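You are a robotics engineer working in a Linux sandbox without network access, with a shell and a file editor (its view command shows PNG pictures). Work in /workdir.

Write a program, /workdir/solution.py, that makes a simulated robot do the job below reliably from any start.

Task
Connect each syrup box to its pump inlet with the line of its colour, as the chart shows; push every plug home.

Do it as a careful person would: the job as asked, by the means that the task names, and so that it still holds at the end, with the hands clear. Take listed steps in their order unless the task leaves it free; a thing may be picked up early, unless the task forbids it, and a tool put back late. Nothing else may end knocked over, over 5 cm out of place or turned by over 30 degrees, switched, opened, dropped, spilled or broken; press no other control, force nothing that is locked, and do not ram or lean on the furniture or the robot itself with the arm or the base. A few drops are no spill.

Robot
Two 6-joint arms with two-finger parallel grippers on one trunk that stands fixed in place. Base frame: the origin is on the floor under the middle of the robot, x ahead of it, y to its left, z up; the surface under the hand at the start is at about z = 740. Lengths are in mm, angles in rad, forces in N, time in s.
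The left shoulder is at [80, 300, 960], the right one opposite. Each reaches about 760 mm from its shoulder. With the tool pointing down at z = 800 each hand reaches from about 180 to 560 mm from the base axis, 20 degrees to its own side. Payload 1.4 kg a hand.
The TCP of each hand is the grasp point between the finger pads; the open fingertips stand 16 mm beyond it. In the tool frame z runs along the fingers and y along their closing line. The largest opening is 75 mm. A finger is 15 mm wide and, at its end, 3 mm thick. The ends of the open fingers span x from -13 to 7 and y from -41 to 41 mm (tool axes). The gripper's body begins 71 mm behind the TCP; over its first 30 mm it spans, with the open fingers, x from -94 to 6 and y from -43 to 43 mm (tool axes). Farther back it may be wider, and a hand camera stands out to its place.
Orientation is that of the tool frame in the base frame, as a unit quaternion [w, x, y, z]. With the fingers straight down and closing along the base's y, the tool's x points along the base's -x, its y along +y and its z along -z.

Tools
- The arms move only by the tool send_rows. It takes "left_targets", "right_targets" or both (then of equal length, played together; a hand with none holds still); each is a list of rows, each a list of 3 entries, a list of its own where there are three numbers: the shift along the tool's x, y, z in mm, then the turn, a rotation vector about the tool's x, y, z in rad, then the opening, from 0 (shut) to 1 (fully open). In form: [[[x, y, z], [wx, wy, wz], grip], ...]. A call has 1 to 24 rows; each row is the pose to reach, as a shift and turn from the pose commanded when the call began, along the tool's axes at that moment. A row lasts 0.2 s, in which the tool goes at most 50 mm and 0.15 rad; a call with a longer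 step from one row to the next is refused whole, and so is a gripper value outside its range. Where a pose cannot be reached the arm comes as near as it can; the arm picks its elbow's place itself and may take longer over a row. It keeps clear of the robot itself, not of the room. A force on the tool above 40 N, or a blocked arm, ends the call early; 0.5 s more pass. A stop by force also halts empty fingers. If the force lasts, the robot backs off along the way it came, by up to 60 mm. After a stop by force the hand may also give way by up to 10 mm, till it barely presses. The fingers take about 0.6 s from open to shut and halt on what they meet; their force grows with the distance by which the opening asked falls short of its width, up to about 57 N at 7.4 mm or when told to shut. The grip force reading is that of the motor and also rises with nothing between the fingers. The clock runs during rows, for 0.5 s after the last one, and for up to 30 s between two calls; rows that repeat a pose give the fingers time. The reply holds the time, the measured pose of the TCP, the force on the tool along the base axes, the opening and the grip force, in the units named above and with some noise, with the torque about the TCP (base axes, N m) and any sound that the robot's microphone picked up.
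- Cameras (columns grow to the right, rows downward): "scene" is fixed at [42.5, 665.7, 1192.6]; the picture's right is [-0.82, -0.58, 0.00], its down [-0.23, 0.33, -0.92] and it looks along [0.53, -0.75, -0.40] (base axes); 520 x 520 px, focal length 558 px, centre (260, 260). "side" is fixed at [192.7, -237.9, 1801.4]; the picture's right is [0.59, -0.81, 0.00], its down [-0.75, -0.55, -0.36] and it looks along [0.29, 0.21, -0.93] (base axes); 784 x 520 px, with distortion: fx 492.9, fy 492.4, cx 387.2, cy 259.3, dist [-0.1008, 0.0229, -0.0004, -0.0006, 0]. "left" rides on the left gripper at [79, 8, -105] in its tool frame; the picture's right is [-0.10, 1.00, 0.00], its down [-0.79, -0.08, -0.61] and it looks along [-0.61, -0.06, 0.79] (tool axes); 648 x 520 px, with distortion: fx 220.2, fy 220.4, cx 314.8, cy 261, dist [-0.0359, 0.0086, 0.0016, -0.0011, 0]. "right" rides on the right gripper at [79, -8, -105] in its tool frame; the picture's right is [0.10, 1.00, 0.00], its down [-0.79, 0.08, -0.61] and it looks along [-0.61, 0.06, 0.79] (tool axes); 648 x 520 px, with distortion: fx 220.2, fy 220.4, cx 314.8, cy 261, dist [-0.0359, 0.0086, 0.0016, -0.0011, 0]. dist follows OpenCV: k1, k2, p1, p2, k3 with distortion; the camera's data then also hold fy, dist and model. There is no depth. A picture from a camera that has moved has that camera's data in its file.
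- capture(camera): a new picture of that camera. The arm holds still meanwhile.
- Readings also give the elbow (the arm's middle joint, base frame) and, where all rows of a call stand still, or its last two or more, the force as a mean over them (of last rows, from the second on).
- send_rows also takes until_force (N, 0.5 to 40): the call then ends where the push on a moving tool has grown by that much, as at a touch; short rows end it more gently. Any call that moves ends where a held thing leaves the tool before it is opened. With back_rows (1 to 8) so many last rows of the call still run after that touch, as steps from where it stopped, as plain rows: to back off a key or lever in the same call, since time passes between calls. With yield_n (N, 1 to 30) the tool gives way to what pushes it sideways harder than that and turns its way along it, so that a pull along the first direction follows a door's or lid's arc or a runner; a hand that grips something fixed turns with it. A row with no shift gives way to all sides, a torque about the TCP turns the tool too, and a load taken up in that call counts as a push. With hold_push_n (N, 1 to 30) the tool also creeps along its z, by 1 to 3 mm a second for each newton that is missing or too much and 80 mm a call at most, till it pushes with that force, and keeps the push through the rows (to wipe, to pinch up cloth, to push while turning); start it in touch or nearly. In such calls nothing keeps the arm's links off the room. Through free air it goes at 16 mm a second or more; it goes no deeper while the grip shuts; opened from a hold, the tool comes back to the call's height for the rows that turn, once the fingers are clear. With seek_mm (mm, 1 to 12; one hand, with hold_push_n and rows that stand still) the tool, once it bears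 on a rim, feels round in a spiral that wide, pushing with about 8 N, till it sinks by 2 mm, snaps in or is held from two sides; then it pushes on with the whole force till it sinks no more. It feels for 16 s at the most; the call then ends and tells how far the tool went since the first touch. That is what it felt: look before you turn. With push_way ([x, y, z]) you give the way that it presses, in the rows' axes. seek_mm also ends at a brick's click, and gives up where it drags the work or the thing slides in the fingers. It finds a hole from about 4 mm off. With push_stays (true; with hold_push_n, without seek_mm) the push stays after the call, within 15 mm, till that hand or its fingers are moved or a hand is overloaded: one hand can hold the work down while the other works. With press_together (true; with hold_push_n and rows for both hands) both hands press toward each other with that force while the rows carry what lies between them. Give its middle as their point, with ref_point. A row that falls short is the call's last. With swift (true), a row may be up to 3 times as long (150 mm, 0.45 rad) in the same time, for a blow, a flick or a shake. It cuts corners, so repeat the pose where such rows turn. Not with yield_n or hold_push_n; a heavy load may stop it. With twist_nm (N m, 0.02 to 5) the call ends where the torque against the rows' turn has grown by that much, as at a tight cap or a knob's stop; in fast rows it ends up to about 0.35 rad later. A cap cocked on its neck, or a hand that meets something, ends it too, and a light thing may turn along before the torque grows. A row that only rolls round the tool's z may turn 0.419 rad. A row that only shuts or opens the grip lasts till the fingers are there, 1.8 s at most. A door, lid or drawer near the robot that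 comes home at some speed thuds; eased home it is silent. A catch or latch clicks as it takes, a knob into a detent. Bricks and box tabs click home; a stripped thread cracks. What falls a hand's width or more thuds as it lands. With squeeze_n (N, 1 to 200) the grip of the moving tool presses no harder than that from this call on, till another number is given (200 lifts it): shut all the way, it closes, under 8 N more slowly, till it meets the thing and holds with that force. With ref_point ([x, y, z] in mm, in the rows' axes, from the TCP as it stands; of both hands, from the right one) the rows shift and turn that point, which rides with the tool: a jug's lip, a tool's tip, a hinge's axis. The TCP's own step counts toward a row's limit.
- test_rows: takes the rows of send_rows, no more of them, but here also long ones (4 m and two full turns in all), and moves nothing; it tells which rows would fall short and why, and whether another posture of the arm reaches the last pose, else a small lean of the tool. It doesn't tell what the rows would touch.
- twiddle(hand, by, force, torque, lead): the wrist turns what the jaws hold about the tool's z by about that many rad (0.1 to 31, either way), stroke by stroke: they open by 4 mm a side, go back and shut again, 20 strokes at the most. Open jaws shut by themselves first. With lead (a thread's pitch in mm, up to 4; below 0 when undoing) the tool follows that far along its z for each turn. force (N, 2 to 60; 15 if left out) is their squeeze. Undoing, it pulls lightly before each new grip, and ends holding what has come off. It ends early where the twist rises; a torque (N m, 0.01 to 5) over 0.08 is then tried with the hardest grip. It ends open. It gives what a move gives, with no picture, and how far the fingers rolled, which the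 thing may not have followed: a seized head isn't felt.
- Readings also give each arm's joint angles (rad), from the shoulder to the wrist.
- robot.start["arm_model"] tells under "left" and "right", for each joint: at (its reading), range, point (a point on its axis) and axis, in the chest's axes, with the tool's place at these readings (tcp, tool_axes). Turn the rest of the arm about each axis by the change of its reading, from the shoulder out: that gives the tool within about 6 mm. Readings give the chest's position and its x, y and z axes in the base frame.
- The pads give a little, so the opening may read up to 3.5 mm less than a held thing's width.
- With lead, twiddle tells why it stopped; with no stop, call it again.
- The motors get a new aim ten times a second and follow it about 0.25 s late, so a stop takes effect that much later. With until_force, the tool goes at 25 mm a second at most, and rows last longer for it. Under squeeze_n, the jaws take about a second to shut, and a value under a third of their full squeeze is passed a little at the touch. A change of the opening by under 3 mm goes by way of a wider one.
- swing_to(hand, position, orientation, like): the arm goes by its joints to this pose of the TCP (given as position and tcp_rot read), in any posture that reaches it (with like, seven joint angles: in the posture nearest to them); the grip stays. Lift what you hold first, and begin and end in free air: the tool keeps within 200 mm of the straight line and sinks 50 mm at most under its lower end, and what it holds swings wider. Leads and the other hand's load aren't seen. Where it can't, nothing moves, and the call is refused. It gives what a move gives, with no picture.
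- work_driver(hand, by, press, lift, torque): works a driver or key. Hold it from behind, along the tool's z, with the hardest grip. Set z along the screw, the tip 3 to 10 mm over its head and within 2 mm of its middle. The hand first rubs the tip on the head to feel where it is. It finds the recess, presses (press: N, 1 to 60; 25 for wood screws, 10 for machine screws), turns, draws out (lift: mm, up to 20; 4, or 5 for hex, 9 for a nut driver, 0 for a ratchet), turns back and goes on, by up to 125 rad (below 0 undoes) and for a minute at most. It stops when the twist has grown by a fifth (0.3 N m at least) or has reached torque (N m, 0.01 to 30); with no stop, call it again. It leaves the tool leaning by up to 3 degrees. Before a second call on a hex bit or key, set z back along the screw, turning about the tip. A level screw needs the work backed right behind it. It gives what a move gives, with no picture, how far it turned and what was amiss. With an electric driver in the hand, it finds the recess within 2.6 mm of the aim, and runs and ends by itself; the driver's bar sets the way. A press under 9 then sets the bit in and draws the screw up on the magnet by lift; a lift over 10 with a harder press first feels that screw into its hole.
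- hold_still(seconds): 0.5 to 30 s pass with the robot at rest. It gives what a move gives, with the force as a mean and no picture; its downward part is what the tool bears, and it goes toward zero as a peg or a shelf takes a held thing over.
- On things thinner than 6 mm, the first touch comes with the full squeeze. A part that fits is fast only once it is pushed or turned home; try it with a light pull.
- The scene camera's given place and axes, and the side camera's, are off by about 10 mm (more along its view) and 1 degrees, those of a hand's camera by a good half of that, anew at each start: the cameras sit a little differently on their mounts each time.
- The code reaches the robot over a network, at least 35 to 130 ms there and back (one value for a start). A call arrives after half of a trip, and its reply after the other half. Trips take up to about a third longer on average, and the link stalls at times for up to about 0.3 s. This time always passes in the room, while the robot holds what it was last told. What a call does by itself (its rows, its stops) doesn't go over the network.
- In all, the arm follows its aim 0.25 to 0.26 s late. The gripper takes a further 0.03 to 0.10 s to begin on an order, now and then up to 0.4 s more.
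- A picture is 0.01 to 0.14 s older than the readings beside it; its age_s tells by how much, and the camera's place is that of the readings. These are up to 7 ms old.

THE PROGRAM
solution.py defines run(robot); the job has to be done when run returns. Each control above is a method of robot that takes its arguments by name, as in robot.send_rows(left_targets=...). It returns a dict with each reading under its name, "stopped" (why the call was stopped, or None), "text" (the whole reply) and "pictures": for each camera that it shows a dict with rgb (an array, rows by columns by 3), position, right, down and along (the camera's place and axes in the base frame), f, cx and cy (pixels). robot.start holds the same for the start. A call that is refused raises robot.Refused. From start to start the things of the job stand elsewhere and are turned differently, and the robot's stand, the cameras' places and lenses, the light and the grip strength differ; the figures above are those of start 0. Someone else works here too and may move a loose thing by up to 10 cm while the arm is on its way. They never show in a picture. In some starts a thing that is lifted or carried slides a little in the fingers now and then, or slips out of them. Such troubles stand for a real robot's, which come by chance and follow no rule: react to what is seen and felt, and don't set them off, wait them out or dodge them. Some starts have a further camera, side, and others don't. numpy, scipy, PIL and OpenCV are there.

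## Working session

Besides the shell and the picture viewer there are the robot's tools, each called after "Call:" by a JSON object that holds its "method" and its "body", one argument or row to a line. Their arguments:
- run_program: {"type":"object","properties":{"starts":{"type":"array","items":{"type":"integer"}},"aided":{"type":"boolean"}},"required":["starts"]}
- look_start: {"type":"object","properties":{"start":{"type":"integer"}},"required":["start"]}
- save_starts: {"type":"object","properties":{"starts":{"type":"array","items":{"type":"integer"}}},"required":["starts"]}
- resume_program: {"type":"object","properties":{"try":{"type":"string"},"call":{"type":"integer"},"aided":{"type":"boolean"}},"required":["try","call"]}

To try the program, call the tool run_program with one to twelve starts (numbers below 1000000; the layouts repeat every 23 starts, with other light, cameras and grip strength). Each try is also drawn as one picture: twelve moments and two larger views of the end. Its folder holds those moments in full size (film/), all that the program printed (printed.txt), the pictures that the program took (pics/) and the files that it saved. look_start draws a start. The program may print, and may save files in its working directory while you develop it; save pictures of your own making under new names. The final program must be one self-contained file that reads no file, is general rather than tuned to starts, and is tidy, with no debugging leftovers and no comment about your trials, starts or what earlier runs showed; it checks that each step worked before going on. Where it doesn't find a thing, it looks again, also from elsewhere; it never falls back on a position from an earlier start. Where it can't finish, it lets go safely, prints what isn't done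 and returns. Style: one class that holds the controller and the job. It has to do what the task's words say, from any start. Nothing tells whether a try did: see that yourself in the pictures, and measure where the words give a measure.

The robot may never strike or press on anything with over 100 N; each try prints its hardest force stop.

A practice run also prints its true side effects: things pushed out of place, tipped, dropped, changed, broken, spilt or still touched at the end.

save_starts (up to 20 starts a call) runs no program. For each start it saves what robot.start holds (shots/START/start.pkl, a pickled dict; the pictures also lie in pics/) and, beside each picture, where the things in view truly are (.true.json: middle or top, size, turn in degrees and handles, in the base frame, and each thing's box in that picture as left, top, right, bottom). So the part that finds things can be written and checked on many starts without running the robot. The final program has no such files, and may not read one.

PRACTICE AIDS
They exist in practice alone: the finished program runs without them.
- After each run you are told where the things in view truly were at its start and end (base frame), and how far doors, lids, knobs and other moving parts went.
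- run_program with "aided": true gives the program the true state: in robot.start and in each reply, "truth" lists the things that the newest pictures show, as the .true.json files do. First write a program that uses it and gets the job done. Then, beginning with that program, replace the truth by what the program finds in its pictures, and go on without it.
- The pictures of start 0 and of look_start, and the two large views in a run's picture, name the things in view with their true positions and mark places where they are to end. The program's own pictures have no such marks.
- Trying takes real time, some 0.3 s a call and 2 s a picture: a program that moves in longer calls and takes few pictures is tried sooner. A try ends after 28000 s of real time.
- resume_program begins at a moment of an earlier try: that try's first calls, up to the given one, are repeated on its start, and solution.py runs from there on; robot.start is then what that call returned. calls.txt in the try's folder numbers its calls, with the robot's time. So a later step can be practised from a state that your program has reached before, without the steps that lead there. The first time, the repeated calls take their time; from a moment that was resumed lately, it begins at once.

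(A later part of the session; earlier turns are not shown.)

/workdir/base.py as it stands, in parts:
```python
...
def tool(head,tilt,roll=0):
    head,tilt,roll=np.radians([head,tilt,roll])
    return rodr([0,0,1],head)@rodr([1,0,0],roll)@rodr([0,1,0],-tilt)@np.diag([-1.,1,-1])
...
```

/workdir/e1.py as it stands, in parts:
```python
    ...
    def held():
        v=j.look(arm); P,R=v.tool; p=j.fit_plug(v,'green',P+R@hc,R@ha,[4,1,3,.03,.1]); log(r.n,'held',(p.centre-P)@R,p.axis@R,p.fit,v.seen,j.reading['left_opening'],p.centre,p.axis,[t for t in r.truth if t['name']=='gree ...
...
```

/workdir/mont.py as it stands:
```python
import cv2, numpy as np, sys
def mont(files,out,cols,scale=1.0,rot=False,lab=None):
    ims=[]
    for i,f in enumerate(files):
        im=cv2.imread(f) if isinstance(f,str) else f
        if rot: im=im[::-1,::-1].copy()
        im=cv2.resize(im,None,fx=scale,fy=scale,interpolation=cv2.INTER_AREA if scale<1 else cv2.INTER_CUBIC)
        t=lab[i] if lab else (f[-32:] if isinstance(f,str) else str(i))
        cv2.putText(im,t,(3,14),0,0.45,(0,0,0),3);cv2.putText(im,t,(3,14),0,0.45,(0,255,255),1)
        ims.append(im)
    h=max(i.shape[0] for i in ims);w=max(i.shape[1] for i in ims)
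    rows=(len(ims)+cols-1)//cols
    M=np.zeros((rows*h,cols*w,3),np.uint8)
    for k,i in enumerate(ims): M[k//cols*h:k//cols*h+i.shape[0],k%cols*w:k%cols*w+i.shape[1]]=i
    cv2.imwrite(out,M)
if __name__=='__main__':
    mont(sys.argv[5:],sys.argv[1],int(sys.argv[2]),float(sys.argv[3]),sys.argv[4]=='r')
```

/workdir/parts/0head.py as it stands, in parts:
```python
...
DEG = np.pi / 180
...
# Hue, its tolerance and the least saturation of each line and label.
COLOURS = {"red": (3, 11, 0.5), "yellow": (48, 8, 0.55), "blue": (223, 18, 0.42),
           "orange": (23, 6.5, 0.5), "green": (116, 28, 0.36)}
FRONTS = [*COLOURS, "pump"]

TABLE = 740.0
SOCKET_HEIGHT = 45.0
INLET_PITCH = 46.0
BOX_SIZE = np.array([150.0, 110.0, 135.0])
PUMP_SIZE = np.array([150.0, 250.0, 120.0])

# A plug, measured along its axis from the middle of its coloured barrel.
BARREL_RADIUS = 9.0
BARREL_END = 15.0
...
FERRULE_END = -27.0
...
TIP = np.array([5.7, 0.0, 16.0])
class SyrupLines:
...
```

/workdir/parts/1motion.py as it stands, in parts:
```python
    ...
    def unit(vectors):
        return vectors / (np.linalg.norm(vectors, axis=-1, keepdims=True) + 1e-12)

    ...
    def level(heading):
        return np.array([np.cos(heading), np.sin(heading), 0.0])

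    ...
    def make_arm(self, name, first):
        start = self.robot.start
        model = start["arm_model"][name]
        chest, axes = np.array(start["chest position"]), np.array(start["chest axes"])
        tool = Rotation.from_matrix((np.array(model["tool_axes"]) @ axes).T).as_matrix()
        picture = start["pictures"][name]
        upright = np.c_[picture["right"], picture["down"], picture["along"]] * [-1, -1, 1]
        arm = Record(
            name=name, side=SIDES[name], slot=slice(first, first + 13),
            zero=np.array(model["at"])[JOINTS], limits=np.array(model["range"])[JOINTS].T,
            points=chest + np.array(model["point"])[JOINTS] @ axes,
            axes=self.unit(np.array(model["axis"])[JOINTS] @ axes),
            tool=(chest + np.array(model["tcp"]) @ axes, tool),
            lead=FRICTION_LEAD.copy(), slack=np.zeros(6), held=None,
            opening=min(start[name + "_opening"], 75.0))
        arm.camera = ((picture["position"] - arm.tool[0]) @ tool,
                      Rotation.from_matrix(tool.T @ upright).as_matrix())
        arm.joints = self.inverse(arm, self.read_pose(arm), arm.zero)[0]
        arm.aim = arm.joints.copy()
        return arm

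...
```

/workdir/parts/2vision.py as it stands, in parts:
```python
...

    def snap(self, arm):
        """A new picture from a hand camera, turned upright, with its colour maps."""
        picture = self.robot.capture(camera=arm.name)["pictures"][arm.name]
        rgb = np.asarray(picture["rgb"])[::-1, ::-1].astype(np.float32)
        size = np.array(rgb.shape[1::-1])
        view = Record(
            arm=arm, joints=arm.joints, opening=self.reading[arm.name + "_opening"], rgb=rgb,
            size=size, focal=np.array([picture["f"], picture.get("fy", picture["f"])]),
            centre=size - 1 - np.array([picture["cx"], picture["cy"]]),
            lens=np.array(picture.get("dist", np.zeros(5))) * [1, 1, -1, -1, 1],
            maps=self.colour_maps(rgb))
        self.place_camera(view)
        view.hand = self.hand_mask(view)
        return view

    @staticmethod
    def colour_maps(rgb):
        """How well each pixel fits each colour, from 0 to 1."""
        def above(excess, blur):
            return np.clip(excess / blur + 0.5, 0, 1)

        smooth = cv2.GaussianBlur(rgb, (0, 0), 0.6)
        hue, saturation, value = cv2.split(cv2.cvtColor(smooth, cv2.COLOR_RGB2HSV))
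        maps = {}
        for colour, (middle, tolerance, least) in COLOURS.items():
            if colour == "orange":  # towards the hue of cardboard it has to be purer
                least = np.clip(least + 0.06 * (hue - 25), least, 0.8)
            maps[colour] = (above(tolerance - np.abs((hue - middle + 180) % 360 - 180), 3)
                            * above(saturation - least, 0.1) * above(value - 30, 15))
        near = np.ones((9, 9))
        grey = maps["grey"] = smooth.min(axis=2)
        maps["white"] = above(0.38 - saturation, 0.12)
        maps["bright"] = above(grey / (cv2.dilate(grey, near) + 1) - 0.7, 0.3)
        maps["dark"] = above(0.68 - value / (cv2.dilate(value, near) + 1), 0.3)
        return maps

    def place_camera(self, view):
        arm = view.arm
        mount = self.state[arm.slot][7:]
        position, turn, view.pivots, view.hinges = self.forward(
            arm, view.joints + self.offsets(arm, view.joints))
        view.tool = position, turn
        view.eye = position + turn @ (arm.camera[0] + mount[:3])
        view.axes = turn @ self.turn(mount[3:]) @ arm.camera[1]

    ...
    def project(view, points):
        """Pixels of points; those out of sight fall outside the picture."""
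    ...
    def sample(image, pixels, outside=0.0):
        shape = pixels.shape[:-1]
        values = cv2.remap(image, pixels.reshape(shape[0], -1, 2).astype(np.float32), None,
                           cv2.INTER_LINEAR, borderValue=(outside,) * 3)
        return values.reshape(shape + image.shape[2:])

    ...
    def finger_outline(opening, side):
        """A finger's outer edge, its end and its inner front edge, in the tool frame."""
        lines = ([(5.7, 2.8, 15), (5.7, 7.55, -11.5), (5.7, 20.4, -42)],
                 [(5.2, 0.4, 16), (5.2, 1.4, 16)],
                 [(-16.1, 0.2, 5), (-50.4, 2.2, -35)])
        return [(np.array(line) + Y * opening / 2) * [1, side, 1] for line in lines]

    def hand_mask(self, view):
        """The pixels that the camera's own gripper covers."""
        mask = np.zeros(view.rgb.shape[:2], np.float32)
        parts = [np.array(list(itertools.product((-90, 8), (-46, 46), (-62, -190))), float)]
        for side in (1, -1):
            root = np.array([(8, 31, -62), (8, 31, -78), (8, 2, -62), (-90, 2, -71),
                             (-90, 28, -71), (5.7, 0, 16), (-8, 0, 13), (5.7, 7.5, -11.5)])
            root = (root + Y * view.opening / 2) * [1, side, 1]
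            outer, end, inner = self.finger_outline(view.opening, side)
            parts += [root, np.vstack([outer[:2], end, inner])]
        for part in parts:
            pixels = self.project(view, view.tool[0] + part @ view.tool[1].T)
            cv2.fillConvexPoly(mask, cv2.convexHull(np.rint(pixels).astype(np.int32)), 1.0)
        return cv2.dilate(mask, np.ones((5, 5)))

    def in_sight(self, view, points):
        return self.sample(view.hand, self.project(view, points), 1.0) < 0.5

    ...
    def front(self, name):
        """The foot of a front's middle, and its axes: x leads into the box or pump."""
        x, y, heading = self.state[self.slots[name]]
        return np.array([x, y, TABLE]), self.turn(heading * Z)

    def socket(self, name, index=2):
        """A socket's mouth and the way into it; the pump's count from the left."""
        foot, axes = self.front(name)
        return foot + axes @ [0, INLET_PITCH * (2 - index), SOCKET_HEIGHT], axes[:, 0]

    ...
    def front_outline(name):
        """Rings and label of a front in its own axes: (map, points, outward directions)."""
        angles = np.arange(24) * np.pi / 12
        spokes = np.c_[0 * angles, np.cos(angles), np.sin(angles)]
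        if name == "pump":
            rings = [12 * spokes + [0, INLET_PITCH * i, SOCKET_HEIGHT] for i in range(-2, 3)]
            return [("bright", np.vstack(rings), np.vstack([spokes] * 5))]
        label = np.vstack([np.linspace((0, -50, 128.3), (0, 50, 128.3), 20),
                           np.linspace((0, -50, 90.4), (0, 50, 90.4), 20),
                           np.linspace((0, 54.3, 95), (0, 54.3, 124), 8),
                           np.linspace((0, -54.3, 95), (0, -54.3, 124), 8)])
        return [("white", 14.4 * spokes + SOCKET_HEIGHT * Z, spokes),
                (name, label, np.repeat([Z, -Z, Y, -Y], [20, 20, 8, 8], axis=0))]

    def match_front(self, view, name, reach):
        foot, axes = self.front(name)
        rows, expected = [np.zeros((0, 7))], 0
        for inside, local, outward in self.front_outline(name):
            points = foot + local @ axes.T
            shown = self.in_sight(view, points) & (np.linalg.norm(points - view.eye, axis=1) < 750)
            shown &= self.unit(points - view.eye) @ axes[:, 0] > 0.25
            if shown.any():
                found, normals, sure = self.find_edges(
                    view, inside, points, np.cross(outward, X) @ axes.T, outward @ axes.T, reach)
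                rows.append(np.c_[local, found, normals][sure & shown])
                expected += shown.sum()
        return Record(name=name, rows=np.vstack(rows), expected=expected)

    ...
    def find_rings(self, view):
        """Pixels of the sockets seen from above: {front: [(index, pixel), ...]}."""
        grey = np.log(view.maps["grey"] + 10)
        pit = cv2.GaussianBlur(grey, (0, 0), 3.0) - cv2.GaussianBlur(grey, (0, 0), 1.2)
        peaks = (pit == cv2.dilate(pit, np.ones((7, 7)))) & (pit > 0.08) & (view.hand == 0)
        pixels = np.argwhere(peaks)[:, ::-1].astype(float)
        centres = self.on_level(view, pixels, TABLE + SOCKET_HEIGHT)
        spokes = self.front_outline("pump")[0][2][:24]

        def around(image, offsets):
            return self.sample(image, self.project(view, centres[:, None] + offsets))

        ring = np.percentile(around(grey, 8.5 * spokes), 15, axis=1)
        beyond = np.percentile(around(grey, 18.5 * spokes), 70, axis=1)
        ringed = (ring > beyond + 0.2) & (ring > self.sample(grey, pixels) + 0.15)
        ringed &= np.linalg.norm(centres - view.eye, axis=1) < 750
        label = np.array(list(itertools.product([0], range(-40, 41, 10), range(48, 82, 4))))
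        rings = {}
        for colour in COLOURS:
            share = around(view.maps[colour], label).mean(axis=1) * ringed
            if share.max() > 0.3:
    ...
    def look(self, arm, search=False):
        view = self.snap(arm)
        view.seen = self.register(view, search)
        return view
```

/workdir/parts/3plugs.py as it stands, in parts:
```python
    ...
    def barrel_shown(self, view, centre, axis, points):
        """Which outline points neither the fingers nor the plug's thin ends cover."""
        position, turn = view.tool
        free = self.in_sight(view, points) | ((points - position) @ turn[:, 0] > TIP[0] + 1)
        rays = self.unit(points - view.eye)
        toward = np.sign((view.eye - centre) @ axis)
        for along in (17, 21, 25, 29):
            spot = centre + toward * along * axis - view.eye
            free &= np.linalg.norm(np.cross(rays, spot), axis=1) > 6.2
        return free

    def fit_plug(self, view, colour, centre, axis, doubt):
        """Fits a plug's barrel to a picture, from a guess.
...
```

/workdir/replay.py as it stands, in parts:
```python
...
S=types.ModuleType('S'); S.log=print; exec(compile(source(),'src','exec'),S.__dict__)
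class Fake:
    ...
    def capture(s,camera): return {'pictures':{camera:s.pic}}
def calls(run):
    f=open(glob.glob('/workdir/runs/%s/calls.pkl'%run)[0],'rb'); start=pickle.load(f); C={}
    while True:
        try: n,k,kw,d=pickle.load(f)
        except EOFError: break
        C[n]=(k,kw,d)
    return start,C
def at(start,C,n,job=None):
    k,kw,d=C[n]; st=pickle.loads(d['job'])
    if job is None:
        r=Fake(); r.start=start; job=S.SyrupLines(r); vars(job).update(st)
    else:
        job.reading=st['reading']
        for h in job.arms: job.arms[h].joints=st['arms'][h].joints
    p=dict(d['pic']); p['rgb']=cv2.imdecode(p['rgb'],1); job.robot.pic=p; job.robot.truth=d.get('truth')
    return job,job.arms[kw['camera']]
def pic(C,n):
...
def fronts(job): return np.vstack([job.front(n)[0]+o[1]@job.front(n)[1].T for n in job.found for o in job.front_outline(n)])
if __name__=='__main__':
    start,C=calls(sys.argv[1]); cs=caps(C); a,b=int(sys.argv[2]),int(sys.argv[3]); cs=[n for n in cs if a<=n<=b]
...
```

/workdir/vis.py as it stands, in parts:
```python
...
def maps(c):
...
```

```bash
cd /workdir && python3 - <<'EOF'
s=open('parts/2vision.py').read()
a=s.index("    def hand_mask(self"); b=s.index("    def in_sight(")
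s=s[:a]+'''    def cover(self, view, solids):
        """The pixels that convex solids cover, each given by its corners."""
        mask = np.zeros(view.rgb.shape[:2], np.float32)
        for corners in solids:
            if np.max((corners - view.eye) @ view.axes[:, 2]) > 30:
                pixels = np.rint(self.project(view, corners)).astype(np.int32)
                cv2.fillConvexPoly(mask, cv2.convexHull(pixels), 1.0)
        return mask

    def plug_corners(self, centre, axis):
        aside = self.unit(np.cross(Z, axis))
        spokes = SPOKES[:, 1:] @ [aside, np.cross(axis, aside)]
        return centre + np.vstack([along * axis + radius * spokes for along, radius in (
            (BARREL_END, BARREL_RADIUS), (-BARREL_END, BARREL_RADIUS), (FERRULE_END - 10, 3))])

    def mask_view(self, view):
        """Notes the pixels that the camera's own gripper covers, and plugs off the table."""
        position, turn = view.tool
        parts = [np.array(list(itertools.product((-90, 8), (-46, 46), (-62, -190))), float)]
        for side in (1, -1):
            root = np.array([(8, 31, -62), (8, 31, -78), (8, 2, -62), (-90, 2, -71),
                             (-90, 28, -71), (5.7, 0, 16), (-8, 0, 13), (5.7, 7.5, -11.5)])
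            outer, end, inner = self.finger_outline(view.opening, side)
            parts += [(root + Y * view.opening / 2) * [1, side, 1],
                      np.vstack([outer[:2], end, inner])]
        hand = self.cover(view, [position + part @ turn.T for part in parts])
        plugs = [self.seat(port) for port in self.ports if port.done]
        if view.arm.held:
            plugs.append((position + turn @ view.arm.held.centre, turn @ view.arm.held.axis))
        raised = self.cover(view, [self.plug_corners(*plug) for plug in plugs])
        view.hand = cv2.dilate(hand, np.ones((5, 5)))
        view.hidden = np.maximum(view.hand, cv2.dilate(raised, np.ones((3, 3))))

'''+s[b:]
s=s.replace('''    def in_sight(self, view, points):
        return self.sample(view.hand, self.project(view, points), 1.0) < 0.5''','''    def in_sight(self, view, points, mask):
        return self.sample(mask, self.project(view, points), 1.0) < 0.5''')
s=s.replace("        view.hand = self.hand_mask(view)\n","        self.mask_view(view)\n")
s=s.replace('''            shown = self.in_sight(view, points) & (np.linalg.norm(points - view.eye, axis=1) < 750)
''','''            shown = self.in_sight(view, points, view.hidden)
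            shown &= np.linalg.norm(points - view.eye, axis=1) < 750
''')
s=s.replace('''        angles = np.arange(24) * np.pi / 12
        spokes = np.c_[0 * angles, np.cos(angles), np.sin(angles)]
''','').replace("12 * spokes","12 * SPOKES").replace("[spokes] * 5","[SPOKES] * 5").replace("14.4 * spokes + SOCKET_HEIGHT * Z, spokes","14.4 * SPOKES + SOCKET_HEIGHT * Z, SPOKES")
s=s.replace('''        spokes = self.front_outline("pump")[0][2][:24]
''','').replace("8.5 * spokes","8.5 * SPOKES").replace("(view.hand == 0)","(view.hidden == 0)")
s=s.replace('''    @staticmethod
    def front_outline''','''    def seat(self, port):
        """Centre and axis of the barrel of a plug that is home."""
        mouth, way = self.socket(port.front, port.index)
        return mouth - BARREL_END * way, way

    @staticmethod
    def front_outline''')
open('parts/2vision.py','w').write(s)
s=open('parts/0head.py').read()
s=s.replace('''SIDES =''','''SPOKES = np.array([(0, np.cos(a), np.sin(a)) for a in np.arange(24) * 15 * DEG])
SIDES =''')
s=s.replace('''BOX_SIZE = np.array([150.0, 110.0, 135.0])
PUMP_SIZE = np.array([150.0, 250.0, 120.0])
''','''SIZES = {name: np.array([150, 250, 120] if name == "pump" else [150, 110, 135]) for name in FRONTS}
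GRID_STEP = 2
GRID = np.moveaxis(np.mgrid[170:690:GRID_STEP, -720:720:GRID_STEP, TABLE:TABLE + 1][..., 0], 0, 2)
''')
open('parts/0head.py','w').write(s)
s=open('parts/3plugs.py').read()
s=s.replace("self.in_sight(view, points) |","self.in_sight(view, points, view.hand)\n        free |=").replace("free |= ((points - position) @ turn[:, 0] > TIP[0] + 1)","free |= (points - position) @ turn[:, 0] > TIP[0] + 1")
s=s.rstrip('\n')+'''

    def map_table(self, view):
        """Notes where each colour lies on the table, and what of the table is in sight."""
        solids = []
        for name in self.found:
            foot, axes = self.front(name)
            corners = np.array(list(itertools.product((0, 1), (-0.5, 0.5), (0.19, 1))))
            solids.append(foot + corners * SIZES[name] @ axes.T)
        view.blocked = np.maximum(view.hidden, self.cover(view, solids))
        view.loose = {colour: view.maps[colour] * (1 - view.blocked) for colour in COLOURS}

    def plug_scores(self, view, colour, centres, headings):
        """How like a lying plug the picture is at each centre and heading, up to about 1."""
        axes = np.c_[np.cos(headings), np.sin(headings), 0 * headings]
        sight = self.unit(view.eye - centres.mean(axis=0))
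        across = self.unit(np.cross(axes, sight))

        def seen(image, alongs, asides):
            offsets = (np.reshape(alongs, (-1, 1, 1, 1)) * axes
                       + np.reshape(asides, (-1, 1, 1)) * across)
            return self.sample(image, self.project(view, centres[:, None, None, None] + offsets))

        own = view.loose[colour]
        barrel = seen(own, (-12, -6, 0, 6, 12), (-6, 0, 6)).mean(axis=(1, 2))
        flanks = seen(own, (-12, -4, 4, 12), (-12.5, 12.5)).mean(axis=(1, 2))
        necks = seen(own, (-26, -21, 21, 26), (-8, 8)).mean(axis=(1, 2))
        hose = seen(own, (-34, -41, -48, -55), (-3, 0, 3)).max(axis=2).mean(axis=1)
        beyond = seen(own, (28, 34, 41, 48), (-3, 0, 3)).max(axis=2).mean(axis=1)
        return 0.7 * (barrel - flanks) - 0.2 * necks + 0.3 * (hose - beyond)

    def find_plugs(self, view, colour):
        """The plugs of a colour that lie on the table in a picture."""
        grid = GRID + BARREL_RADIUS * Z
        mask = self.sample(view.loose[colour], self.project(view, grid))
        thick = cv2.GaussianBlur(mask, (0, 0), 7 / GRID_STEP)
        peaks = (thick == cv2.dilate(thick, np.ones((13, 13)))) & (thick > 0.42)
        plugs = []
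        for centre in grid[peaks][np.argsort(-thick[peaks])[:12]]:
            headings = np.arange(0, 360, 10) * DEG
            for step in (3.0, 1.0):
                centres = centre + step * np.mgrid[-2:3, -2:3, 0:1].reshape(3, -1).T
                scores = self.plug_scores(view, colour, centres, headings)
                i, j = np.unravel_index(scores.argmax(), scores.shape)
                centre, headings = centres[i], headings[j] + np.arange(-8, 9, 2) * DEG
            if scores.max() > 0.45:
                plug = self.fit_plug(view, colour, centre, self.level(headings[4]),
                                     (3, 3, 0.3, 0.06, 0.01))
                plug.score, plug.distance = scores.max(), np.linalg.norm(centre - view.eye)
                plugs.append(plug)
        return plugs

'''
open('parts/3plugs.py','w').write(s)
s=open('replay.py').read()
s=s.replace("if __name__==","""def view_at(start,C,n,search=True):
    j,arm=at(start,C,n); v=j.look(arm,search); return j,v
if __name__==""")
open('replay.py','w').write(s)
EOF
cat > t_find.py <<'EOF'
from replay import *
import time
for s in [1,2,3,4,6,7,9,15]:
    start,C=calls('011_start%d'%s)
    for n in (8,14,24):
        j,v=view_at(start,C,n); t=time.time(); j.map_table(v); out=[]; bad=[]
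        for c in S.COLOURS:
            T=np.array([t['centre'] for t in start['truth'] if t['name']==c+' plug'])
            for p in j.find_plugs(v,c):
                d=p.centre+2*p.axis-T; k=np.linalg.norm(d,axis=1).argmin()
                (out if np.linalg.norm(d[k])<25 and p.axis[1]*(T[k][1]-T.mean(0)[1])>200 else bad).append('%s%d:%.2f/%.1f'%(c[0],p.distance,p.score,p.fit))
        print(s,n,'%.1fs'%(time.time()-t),' '.join(out),' BAD',' '.join(bad))
EOF
python3 t_find.py
```

```text
1 8 0.2s r720:0.92/0.8 r285:1.00/0.9 y319:1.00/0.8 b619:0.63/0.7 g657:0.64/0.7  BAD r497:0.46/0.4 r293:0.55/0.4 y315:0.54/0.2 y377:0.52/0.2 o516:0.50/0.4 o398:0.65/0.3
1 14 0.3s r304:1.00/0.9 y361:1.00/0.7 b280:1.00/0.8 o362:1.00/0.8 g306:1.00/1.0  BAD r490:0.62/0.3 r456:0.62/0.3 r300:0.55/0.3 y632:1.00/0.8 y593:0.58/0.3 y573:0.54/0.3 y433:0.52/0.3 y534:0.55/0.2 o515:0.98/0.8 o477:0.68/0.5 o344:0.58/0.3 o370:0.57/0.3 g614:0.99/0.9
1 24 0.2s r295:1.00/0.6 y389:1.00/0.5 b315:1.00/0.8 o417:1.00/0.7 g427:0.72/0.5  BAD r428:0.64/0.3 y404:0.58/0.3 o400:0.64/0.1 o443:0.67/0.4 o405:0.57/0.2 o770:0.60/0.1 o407:0.65/0.2 o805:0.59/0.3 o535:0.61/0.3 g543:0.45/0.1
2 8 0.2s r359:1.00/0.9 y356:1.00/0.6 b292:1.00/0.8 o297:1.00/0.9 g323:1.00/0.8  BAD r528:0.53/0.3 y379:0.56/0.4 o302:0.57/0.3 o486:0.46/0.3
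2 14 0.3s r348:1.00/0.8 y373:1.00/0.8 b284:1.00/0.8 o333:1.00/0.8 g313:1.00/0.9  BAD r550:0.58/0.3 r505:0.53/0.2 r382:0.63/0.3 r420:0.57/0.1 y386:0.53/0.3 y715:0.59/0.3 y456:0.52/0.1 y550:0.49/0.4 o452:0.65/0.3 o600:0.58/0.4 o333:0.55/0.2 g585:0.54/0.2
2 24 0.2s r591:1.00/0.5 r316:1.00/0.9 y695:0.84/0.5 y377:0.80/0.3 b275:1.00/0.8 o337:0.70/0.4 g336:1.00/0.8  BAD r549:0.63/0.3 r476:0.58/0.3 r372:0.54/0.2 r410:0.58/0.2 y657:0.51/0.5 o448:0.49/0.4
3 8 0.1s r411:0.99/0.9 y408:1.00/0.8 b420:0.93/0.8 o367:1.00/0.8 g328:1.00/0.9  BAD y426:0.53/0.0 o395:0.56/0.3
3 14 0.2s r391:1.00/0.9 y413:1.00/0.8 b388:1.00/0.8 o373:1.00/0.8 g332:1.00/0.9 g791:0.94/0.8  BAD r420:0.54/0.2 y433:0.53/0.3 y457:0.49/0.4 y530:0.48/0.1 y607:0.47/0.1 y547:0.48/0.1 o393:0.56/0.2 o575:0.49/0.3
3 24 0.2s r364:1.00/0.7 r540:1.00/0.6 y386:0.97/0.6 y633:0.94/0.5 b354:1.00/0.8 b494:1.00/0.7 o341:0.99/0.7 o633:0.96/0.6 g397:1.00/0.8  BAD 
4 8 0.2s r346:1.00/0.7 y353:1.00/0.8 b280:1.00/0.9 o293:1.00/0.7 o783:0.66/0.9 g286:1.00/0.8 g798:0.63/0.9  BAD 
4 14 0.1s r325:1.00/0.8 y346:1.00/0.6 b265:1.00/0.8 o303:1.00/0.8 g282:1.00/0.9  BAD y364:0.57/0.3
4 24 0.2s r313:1.00/0.9 y347:1.00/0.8 y615:1.00/0.6 b253:1.00/0.8 o305:1.00/0.9 g276:1.00/0.8  BAD y575:0.61/0.2
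6 8 0.2s r308:1.00/0.7 y318:1.00/0.8 b315:1.00/0.9 o283:1.00/0.8 o742:0.65/1.0 g249:1.00/0.8 g717:0.45/0.6  BAD y326:0.56/0.3
6 14 0.1s r297:1.00/0.8 y335:1.00/0.7 b288:1.00/0.8 o297:1.00/0.9 g260:1.00/0.9  BAD o299:0.58/0.3
6 24 0.1s r287:1.00/0.9 y327:1.00/0.7 o297:1.00/0.8 g268:1.00/0.9  BAD 
7 8 0.1s r266:0.95/0.6 r678:0.57/0.7 b254:0.85/0.6 o281:0.95/0.5 g616:0.57/0.7  BAD y319:0.59/0.2 o281:0.55/0.3
7 14 0.2s r302:1.00/0.8 y399:1.00/0.6 y536:1.00/0.6 b262:1.00/0.6 o325:1.00/0.8 g292:1.00/0.6  BAD y375:0.56/0.3 y489:0.54/0.3 o573:0.73/0.3 o320:0.55/0.3
7 24 0.2s r303:1.00/0.8 y400:1.00/0.6 b264:1.00/0.9 o330:1.00/0.6 g315:1.00/0.8  BAD y424:0.55/0.3 y485:0.53/0.2 o349:0.61/0.3 o408:0.54/0.3 o380:0.59/0.3
9 8 0.2s r366:0.99/0.9 y388:0.74/0.5 b268:1.00/0.9 o300:0.81/0.3 g329:1.00/0.9  BAD y528:0.57/0.4 y502:0.47/0.3 y413:0.47/0.2
9 14 0.2s r350:1.00/0.7 y399:0.91/0.4 b274:1.00/0.8 o699:0.93/0.8 o336:1.00/0.7 g314:1.00/0.9  BAD y503:0.67/0.3 y593:0.52/0.2 y609:0.54/0.3 o664:0.60/0.4
9 24 0.3s r386:1.00/0.7 r575:1.00/0.6 y342:1.00/0.6 y666:0.97/0.7 b268:1.00/0.7 o388:1.00/0.5 g300:1.00/0.9  BAD y436:0.62/0.3 y373:0.60/0.3 y380:0.56/0.3 y628:0.59/0.5 y574:0.51/0.2 o392:0.54/0.0 o670:0.55/0.4 o530:0.50/0.3
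15 8 0.2s r611:0.88/0.7 y346:1.00/0.7 b600:0.51/0.6 o308:1.00/0.7 g698:0.71/0.6  BAD y463:0.72/0.5 y524:0.57/0.3 y360:0.60/0.3 y449:0.56/0.4 y581:0.55/0.3 y543:0.52/0.4 y425:0.60/0.4 o315:0.59/0.3
15 14 0.3s r290:1.00/0.6 y360:1.00/0.6 b331:1.00/0.8 o651:0.91/0.3 o351:1.00/0.7 g259:1.00/0.7  BAD y453:0.72/0.4 y569:0.66/0.3 y499:0.58/0.2 y539:0.57/0.2 y440:0.65/0.2 y504:0.60/0.3 y366:0.56/0.2 y422:0.62/0.3 y667:0.54/0.3 y391:0.52/0.3 y639:0.53/0.3 o607:0.72/0.2 o341:0.60/0.4
15 24 0.3s r332:1.00/0.8 y339:1.00/0.7 y683:1.00/0.5 b312:1.00/0.8 o387:0.91/0.6 g279:1.00/0.9  BAD y514:0.73/0.3 y390:0.60/0.3 y562:0.67/0.2 y640:0.62/0.2 y452:0.57/0.3 y603:0.53/0.4 y594:0.58/0.2 y679:0.49/0.2 y339:0.55/0.1 y368:0.59/0.3 o392:0.62/0.2 o433:0.55/0.1 g421:0.59/0.1
```

```bash
cd /workdir && cat > t_rect.py <<'EOF'
from replay import *
ims=[]
for s,n,y0 in [(15,24,-400),(1,24,-330),(9,14,0),(2,24,-460)]:
    start,C=calls('011_start%d'%s); j,v=view_at(start,C,n); j.map_table(v)
    f=j.front('pump')[0][0]
    G=np.moveaxis(np.mgrid[f+30:f-170:-.5,y0+430:y0:-.5,745:746][...,0],0,2); px=j.project(v,G)
    im=j.sample(v.rgb,px)[...,::-1].astype('u1').copy()
    m=sum(j.sample(v.loose[c],px)[...,None]*np.array(k) for c,k in zip(S.COLOURS,[(0,0,255),(0,255,255),(255,0,0),(0,128,255),(0,255,0)])).clip(0,255).astype('u1')
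    ims+=[im,m]
mont(ims,'tmp/a.jpg',2,0.9)
EOF
python3 t_rect.py
```

```text
(no output)
```

View /workdir/tmp/a.jpg

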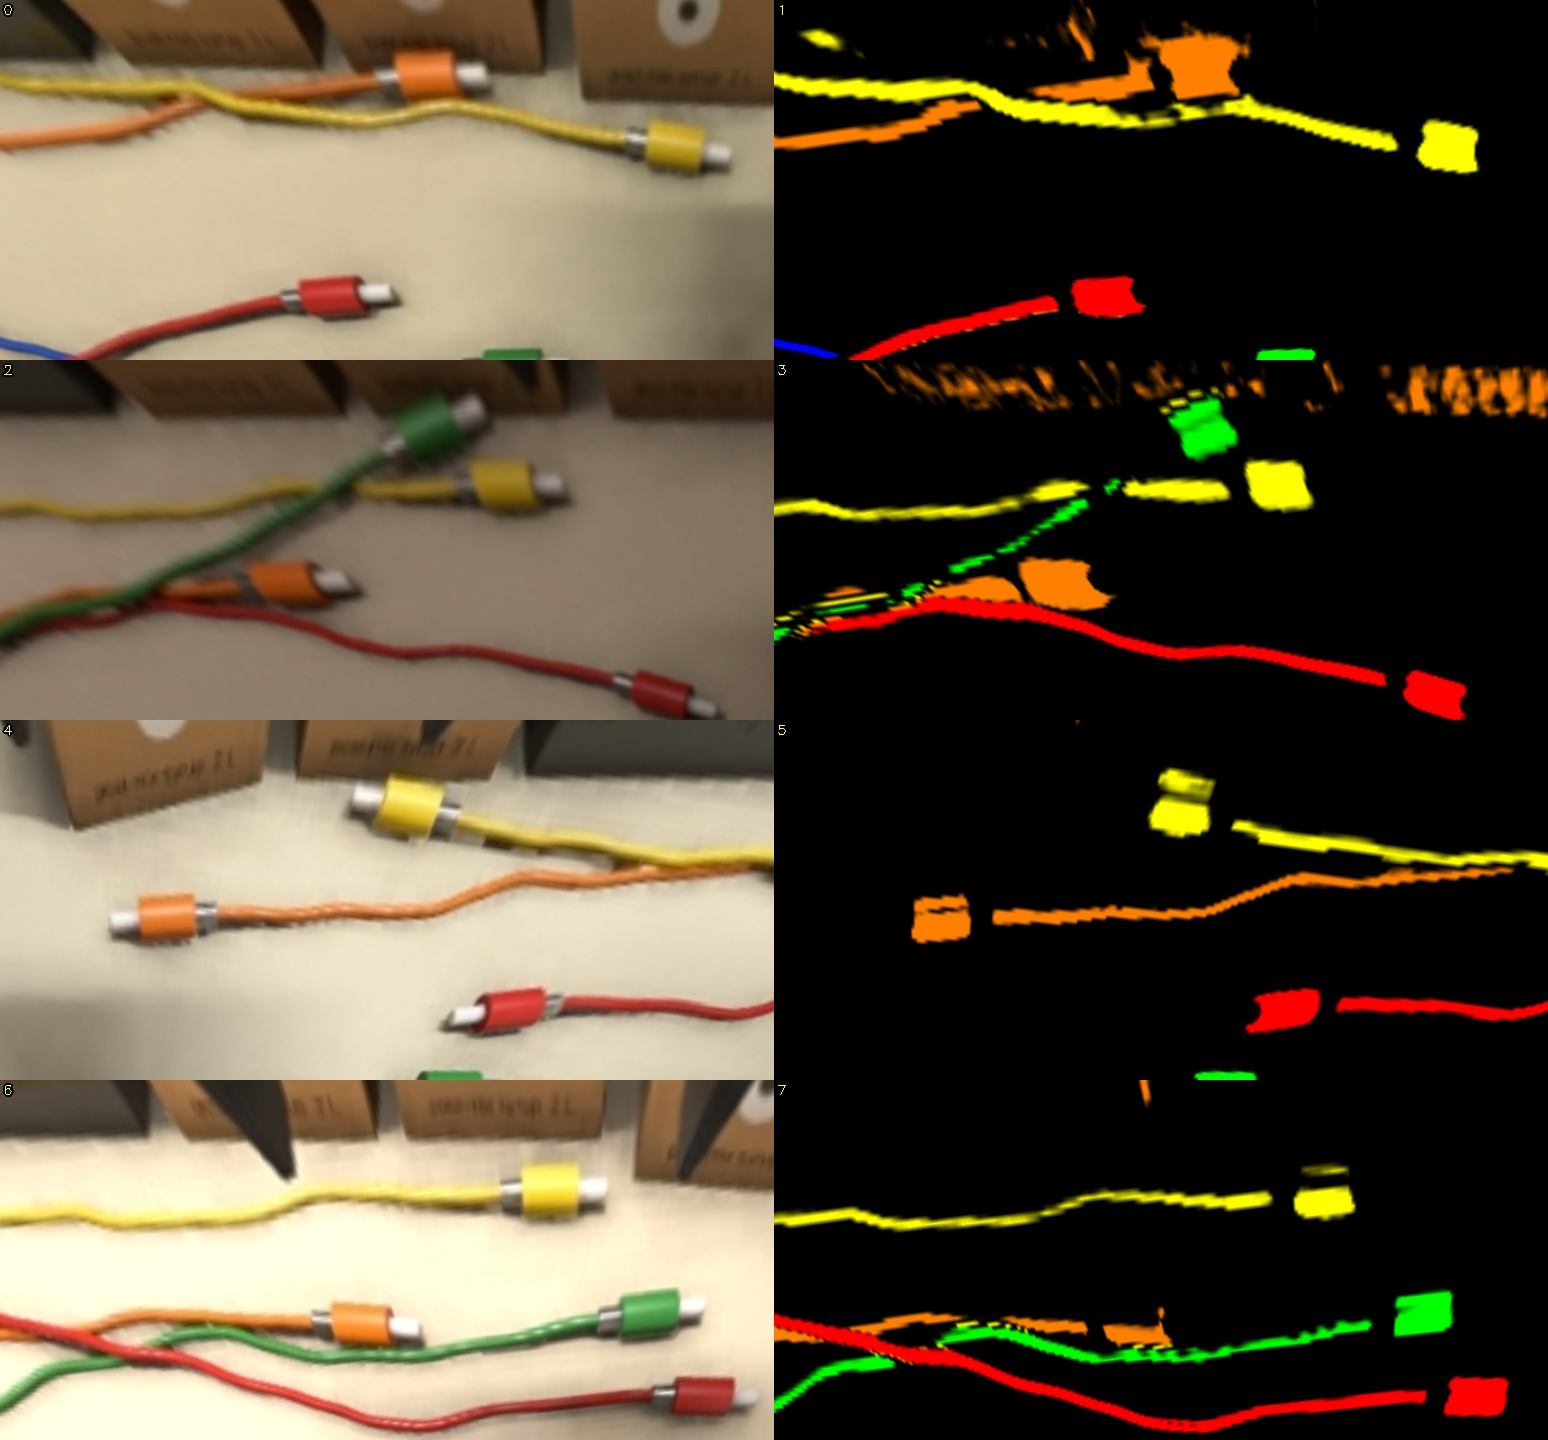

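```bash
cd /workdir && cat > t_col.py <<'EOF'
from replay import *
import itertools
def hsv(c): 
    h=cv2.cvtColor(np.float32(c).reshape(-1,1,3),cv2.COLOR_RGB2HSV)[:,0]; return h
def f(c,w=1):
    h=hsv(np.array(c)/w)[0]; return '%3.0f/%2.0f/%3.0f'%((h[0]+30)%360-30,h[1]*100,h[2])
print('      ring        card       table      olabel   | balanced: card table olabel oplug yplug gplug')
for s in [1,2,3,4,6,7,9,15]:
    start,C=calls('011_start%d'%s)
    for n,m in ((12,14),(22,24)):
        j,v=view_at(start,C,n)
        def med(names,loc,q=50):
            P=np.vstack([j.front(k)[0]+np.array(loc)@j.front(k)[1].T for k in names]); P=P[j.in_sight(v,P,v.hidden)]
            return np.percentile(j.sample(v.rgb,j.project(v,P)),q,axis=0) if len(P) else np.ones(3)
        B=v.seen-{'pump'}
        ring=med(v.seen,9.5*S.SPOKES); card=med(B,list(itertools.product([0],[-45,-35,-25,25,35,45],[30,40,50,60])))
        ol=med(['orange'],list(itertools.product([0],range(-48,49,8),[94,124])))
        j,v=view_at(start,C,m); j.map_table(v)
        tab=med(v.seen,list(itertools.product(range(-200,-20,20),[-40,0,40],[0])))
        pl={}
        for c in ('orange','yellow','green'):
            p=min([p for p in j.find_plugs(v,c) if p.score>.68 and p.fit>.25],key=lambda p:p.distance-1000*p.score); pl[c]=np.median(j.sample(v.rgb,j.project(v,p.centre+np.mgrid[-5:6:2,-8:9:4,-3:4:3].reshape(3,-1).T)),axis=0)
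        w=ring/ring.mean()
        print('%2d'%s,n,f(ring),f(card),f(tab),f(ol),f(pl['orange']),'|',f(card,w),f(tab,w),f(ol,w),*[f(c,w) for c in pl.values()])
EOF
python3 t_col.py
```

```text
      ring        card       table      olabel   | balanced: card table olabel oplug yplug gplug
 1 12  88/52/119  29/60/119  32/26/179  23/90/149  23/88/158 | -12/48/118 280/43/205  13/85/147  12/81/156  28/74/194 167/38/ 55
 1 22  32/28/109  28/63/ 86  31/25/134  23/92/107  23/90/145 |  30/48/ 75 226/ 4/120  26/89/ 92  26/86/125  52/78/125 130/57/ 61
 2 12  35/21/158  29/59/123  32/26/210  24/87/158  24/81/216 |  30/48/111  26/ 7/189  26/84/142  25/76/195  53/74/207 132/58/138
 2 22  38/28/197  29/59/165  40/24/245  24/87/201  30/66/253 |  28/43/144 214/ 5/225  25/82/175  31/52/221  55/75/208 137/55/157
 3 12  94/47/141  31/59/128  39/21/207  24/86/174  25/84/220 |  -6/48/132 287/38/233  12/81/180  11/78/227  29/78/233 162/35/100
 3 22  57/12/157  34/50/132  53/10/193  26/84/169  26/79/217 |  31/43/126 252/ 3/190  25/82/162  25/76/208  53/74/217 132/55/144
 4 12  44/22/167  31/56/124  41/20/211   0/ 0/  1  25/82/219 |  29/44/112 257/ 3/195 227/22/  1  25/77/199  51/81/223 135/56/142
 4 22  54/28/123  33/54/101  53/17/149  25/88/126  25/84/129 |  23/36/ 91 238/12/153  24/83/114  23/77/116  52/73/143 143/58/ 56
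 6 12  32/17/164  28/56/130  30/17/185  24/86/162  23/81/178 |  30/46/119 301/ 0/169  26/83/148  25/77/163  52/68/203 134/57/100
 6 22  37/15/166  30/53/142  40/18/209  24/85/172  24/80/212 |  30/45/132  51/ 4/195  25/83/161  25/77/198  51/74/210 136/57/144
 7 12  32/25/138  27/57/111  30/26/165  23/88/132  22/84/146 |  29/43/ 98  -2/ 1/145  25/85/116  24/79/129  54/81/162 135/60/ 96
 7 22  33/27/130  28/60/106  32/26/175  23/90/131  23/86/186 |  30/46/ 93 289/ 1/153  25/87/114  25/81/162  52/84/174 133/60/109
 9 12  48/63/195  31/57/157  42/19/213   0/ 0/  1  25/76/233 | 269/30/139 236/55/353 235/63/  2  -4/36/174  56/42/173 193/66/150
 9 22  49/55/136  30/58/121  38/20/219  24/88/154  25/82/222 | 322/22/ 95 238/43/302  21/73/121  17/60/174  53/53/181 181/54/ 80
15 12  28/70/ 94  30/61/ 88  42/26/150  24/90/114  24/81/176 | 220/22/ 73 221/59/237  36/68/ 73  28/35/113  86/56/154 175/72/ 89
15 22  39/73/138  30/61/117  41/23/198  24/89/149  24/76/228 | 248/37/116 232/65/383  21/58/100 319/27/153  80/30/142 201/72/144
```

```bash
cd /workdir && python3 - <<'EOF'
s=open('parts/2vision.py').read()
a=s.index("    def snap(self"); b=s.index("    def place_camera(")
s=s[:a]+'''    def snap(self, arm):
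        """A new picture from a hand camera, turned upright, with its colour maps."""
        picture = self.robot.capture(camera=arm.name)["pictures"][arm.name]
        rgb = np.asarray(picture["rgb"])[::-1, ::-1].astype(np.float32)
        size = np.array(rgb.shape[1::-1])
        view = Record(
            arm=arm, joints=arm.joints, opening=self.reading[arm.name + "_opening"], size=size,
            focal=np.array([picture["f"], picture.get("fy", picture["f"])]),
            centre=size - 1 - np.array([picture["cx"], picture["cy"]]),
            lens=np.array(picture.get("dist", np.zeros(5))) * [1, 1, -1, -1, 1])
        self.place_camera(view)
        self.mask_view(view)
        if arm.gains is None:
            arm.gains = self.balance(view, rgb)
        view.rgb = rgb * arm.gains
        view.maps = self.colour_maps(view.rgb, np.clip((rgb[..., 0] - 238) / 14, 0, 1))
        return view

    def balance(self, view, rgb):
        """A camera's gains that give the table under its hand a standard colour."""
        spots = np.mgrid[0:150:5, -150:150:5, 0:1].reshape(3, -1).T + [*view.tool[0][:2], TABLE]
        colours = self.sample(rgb, self.project(view, spots)) + 1
        unclipped = colours[colours[:, 0] <= max(240, np.percentile(colours[:, 0], 20))]
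        tint = np.median(unclipped / unclipped[:, 2:], axis=0)
        return np.float32(TABLE_COLOUR / (tint * np.percentile(colours[:, 2], 75)))

    @staticmethod
    def colour_maps(rgb, glare):
        """How well each pixel fits each colour, from 0 to 1."""
        def above(excess, blur):
            return np.clip(excess / blur + 0.5, 0, 1)

        smooth = cv2.GaussianBlur(rgb, (0, 0), 0.6)
        hue, saturation, value = cv2.split(cv2.cvtColor(smooth, cv2.COLOR_RGB2HSV))
        maps = {}
        for colour, (middle, tolerance, least) in COLOURS.items():
            if colour in ("orange", "yellow"):  # overexposure turns them greener
                middle, tolerance = middle + 5 * glare, tolerance + 4 * glare
            if colour == "orange":  # where it is as dim as cardboard it has to be purer
                least = np.clip(least + (200 - value) / 220, least, 0.73)
            maps[colour] = (above(tolerance - np.abs((hue - middle + 180) % 360 - 180), 3)
                            * above(saturation - least, 0.1) * above(value - 25, 15))
        near = np.ones((9, 9))
        grey = maps["grey"] = smooth.min(axis=2)
        maps["white"] = above(0.36 - saturation, 0.12)
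        maps["bright"] = above(grey / (cv2.dilate(grey, near) + 1) - 0.7, 0.3)
        maps["dark"] = above(0.68 - value / (cv2.dilate(value, near) + 1), 0.3)
        return maps

'''+s[b:]
open('parts/2vision.py','w').write(s)
s=open('parts/1motion.py').read()
s=s.replace("slack=np.zeros(6), held=None,","slack=np.zeros(6), held=None, gains=None,")
open('parts/1motion.py','w').write(s)
s=open('parts/0head.py').read()
a=s.index("COLOURS = "); b=s.index("FRONTS = ")
s=s[:a]+'''COLOURS = {"red": (2, 12, 0.5), "yellow": (49, 8, 0.52), "blue": (223, 18, 0.4),
           "orange": (23.5, 7, 0.5), "green": (120, 34, 0.32)}
TABLE_COLOUR = np.array([200, 185, 160])
'''+s[b:]
open('parts/0head.py','w').write(s)
s=open('parts/3plugs.py').read()
a=s.index("        necks = seen"); b=s.index("    def find_plugs")
s=s[:a]+'''        necks = seen(own, (-26, -21, 21, 26), (-8, 8)).mean(axis=(1, 2))
        bare = sum(seen(own, (19 * end, 23 * end, 27 * end), 0).min(axis=(1, 2)) for end in (1, -1))
        hose = seen(own, (-34, -41, -48, -55), (-3, 0, 3)).max(axis=2).mean(axis=1)
        beyond = seen(own, (28, 34, 41, 48), (-3, 0, 3)).max(axis=2).mean(axis=1)
        nozzle, ferrule = (seen(view.maps["grey"], (20 * end, 25 * end), 0).mean(axis=(1, 2))
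                           for end in (1, -1))
        return (0.7 * (barrel - flanks) - 0.2 * (necks + bare) + 0.22 * (hose - beyond)
                + 0.08 * np.tanh((nozzle - ferrule) / 40))

'''+s[b:]
s=s.replace('''        view.loose = {colour: view.maps[colour] * (1 - view.blocked) for colour in COLOURS}''','''        view.loose = {colour: view.maps[colour] * (1 - view.blocked) for colour in COLOURS}''')
open('parts/3plugs.py','w').write(s)
s=open('replay.py').read()
s=s.replace('''vars(job).update(st)
''','''vars(job).update(st)
        for h,a in job.arms.items():
            if not hasattr(a,'held'): a.held=None
            if getattr(a,'gains',None) is None:
                j0=S.SyrupLines(r); r.pic=start['pictures'][h]; j0.snap(j0.arms[h]); a.gains=j0.arms[h].gains
''')
open('replay.py','w').write(s)
EOF
sed -i 's/<25 and p.axis/<32 and p.axis/' t_find.py; python3 t_find.py; python3 t_rect.py
```

```text
Traceback (most recent call last):
  File "/workdir/t_find.py", line 6, in <module>
    j,v=view_at(start,C,n); t=time.time(); j.map_table(v); out=[]; bad=[]
        ~~~~~~~^^^^^^^^^^^
  File "/workdir/replay.py", line 46, in view_at
    j,arm=at(start,C,n); v=j.look(arm,search); return j,v
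          ~~^^^^^^^^^^^
  File "/workdir/replay.py", line 24, in at
    j0=S.SyrupLines(r); r.pic=start['pictures'][h]; j0.snap(j0.arms[h]); a.gains=j0.arms[h].gains
                                                    ~~~~~~~^^^^^^^^^^^^
  File "src", line 291, in snap
  File "src", line 401, in mask_view
  File "src", line 378, in cover
AttributeError: 'types.SimpleNamespace' object has no attribute 'rgb'
Traceback (most recent call last):
  File "/workdir/t_rect.py", line 4, in <module>
    start,C=calls('011_start%d'%s); j,v=view_at(start,C,n); j.map_table(v)
                                        ~~~~~~~^^^^^^^^^^^
  File "/workdir/replay.py", line 46, in view_at
    j,arm=at(start,C,n); v=j.look(arm,search); return j,v
          ~~^^^^^^^^^^^
  File "/workdir/replay.py", line 24, in at
    j0=S.SyrupLines(r); r.pic=start['pictures'][h]; j0.snap(j0.arms[h]); a.gains=j0.arms[h].gains
                                                    ~~~~~~~^^^^^^^^^^^^
  File "src", line 291, in snap
  File "src", line 401, in mask_view
  File "src", line 378, in cover
AttributeError: 'types.SimpleNamespace' object has no attribute 'rgb'
```

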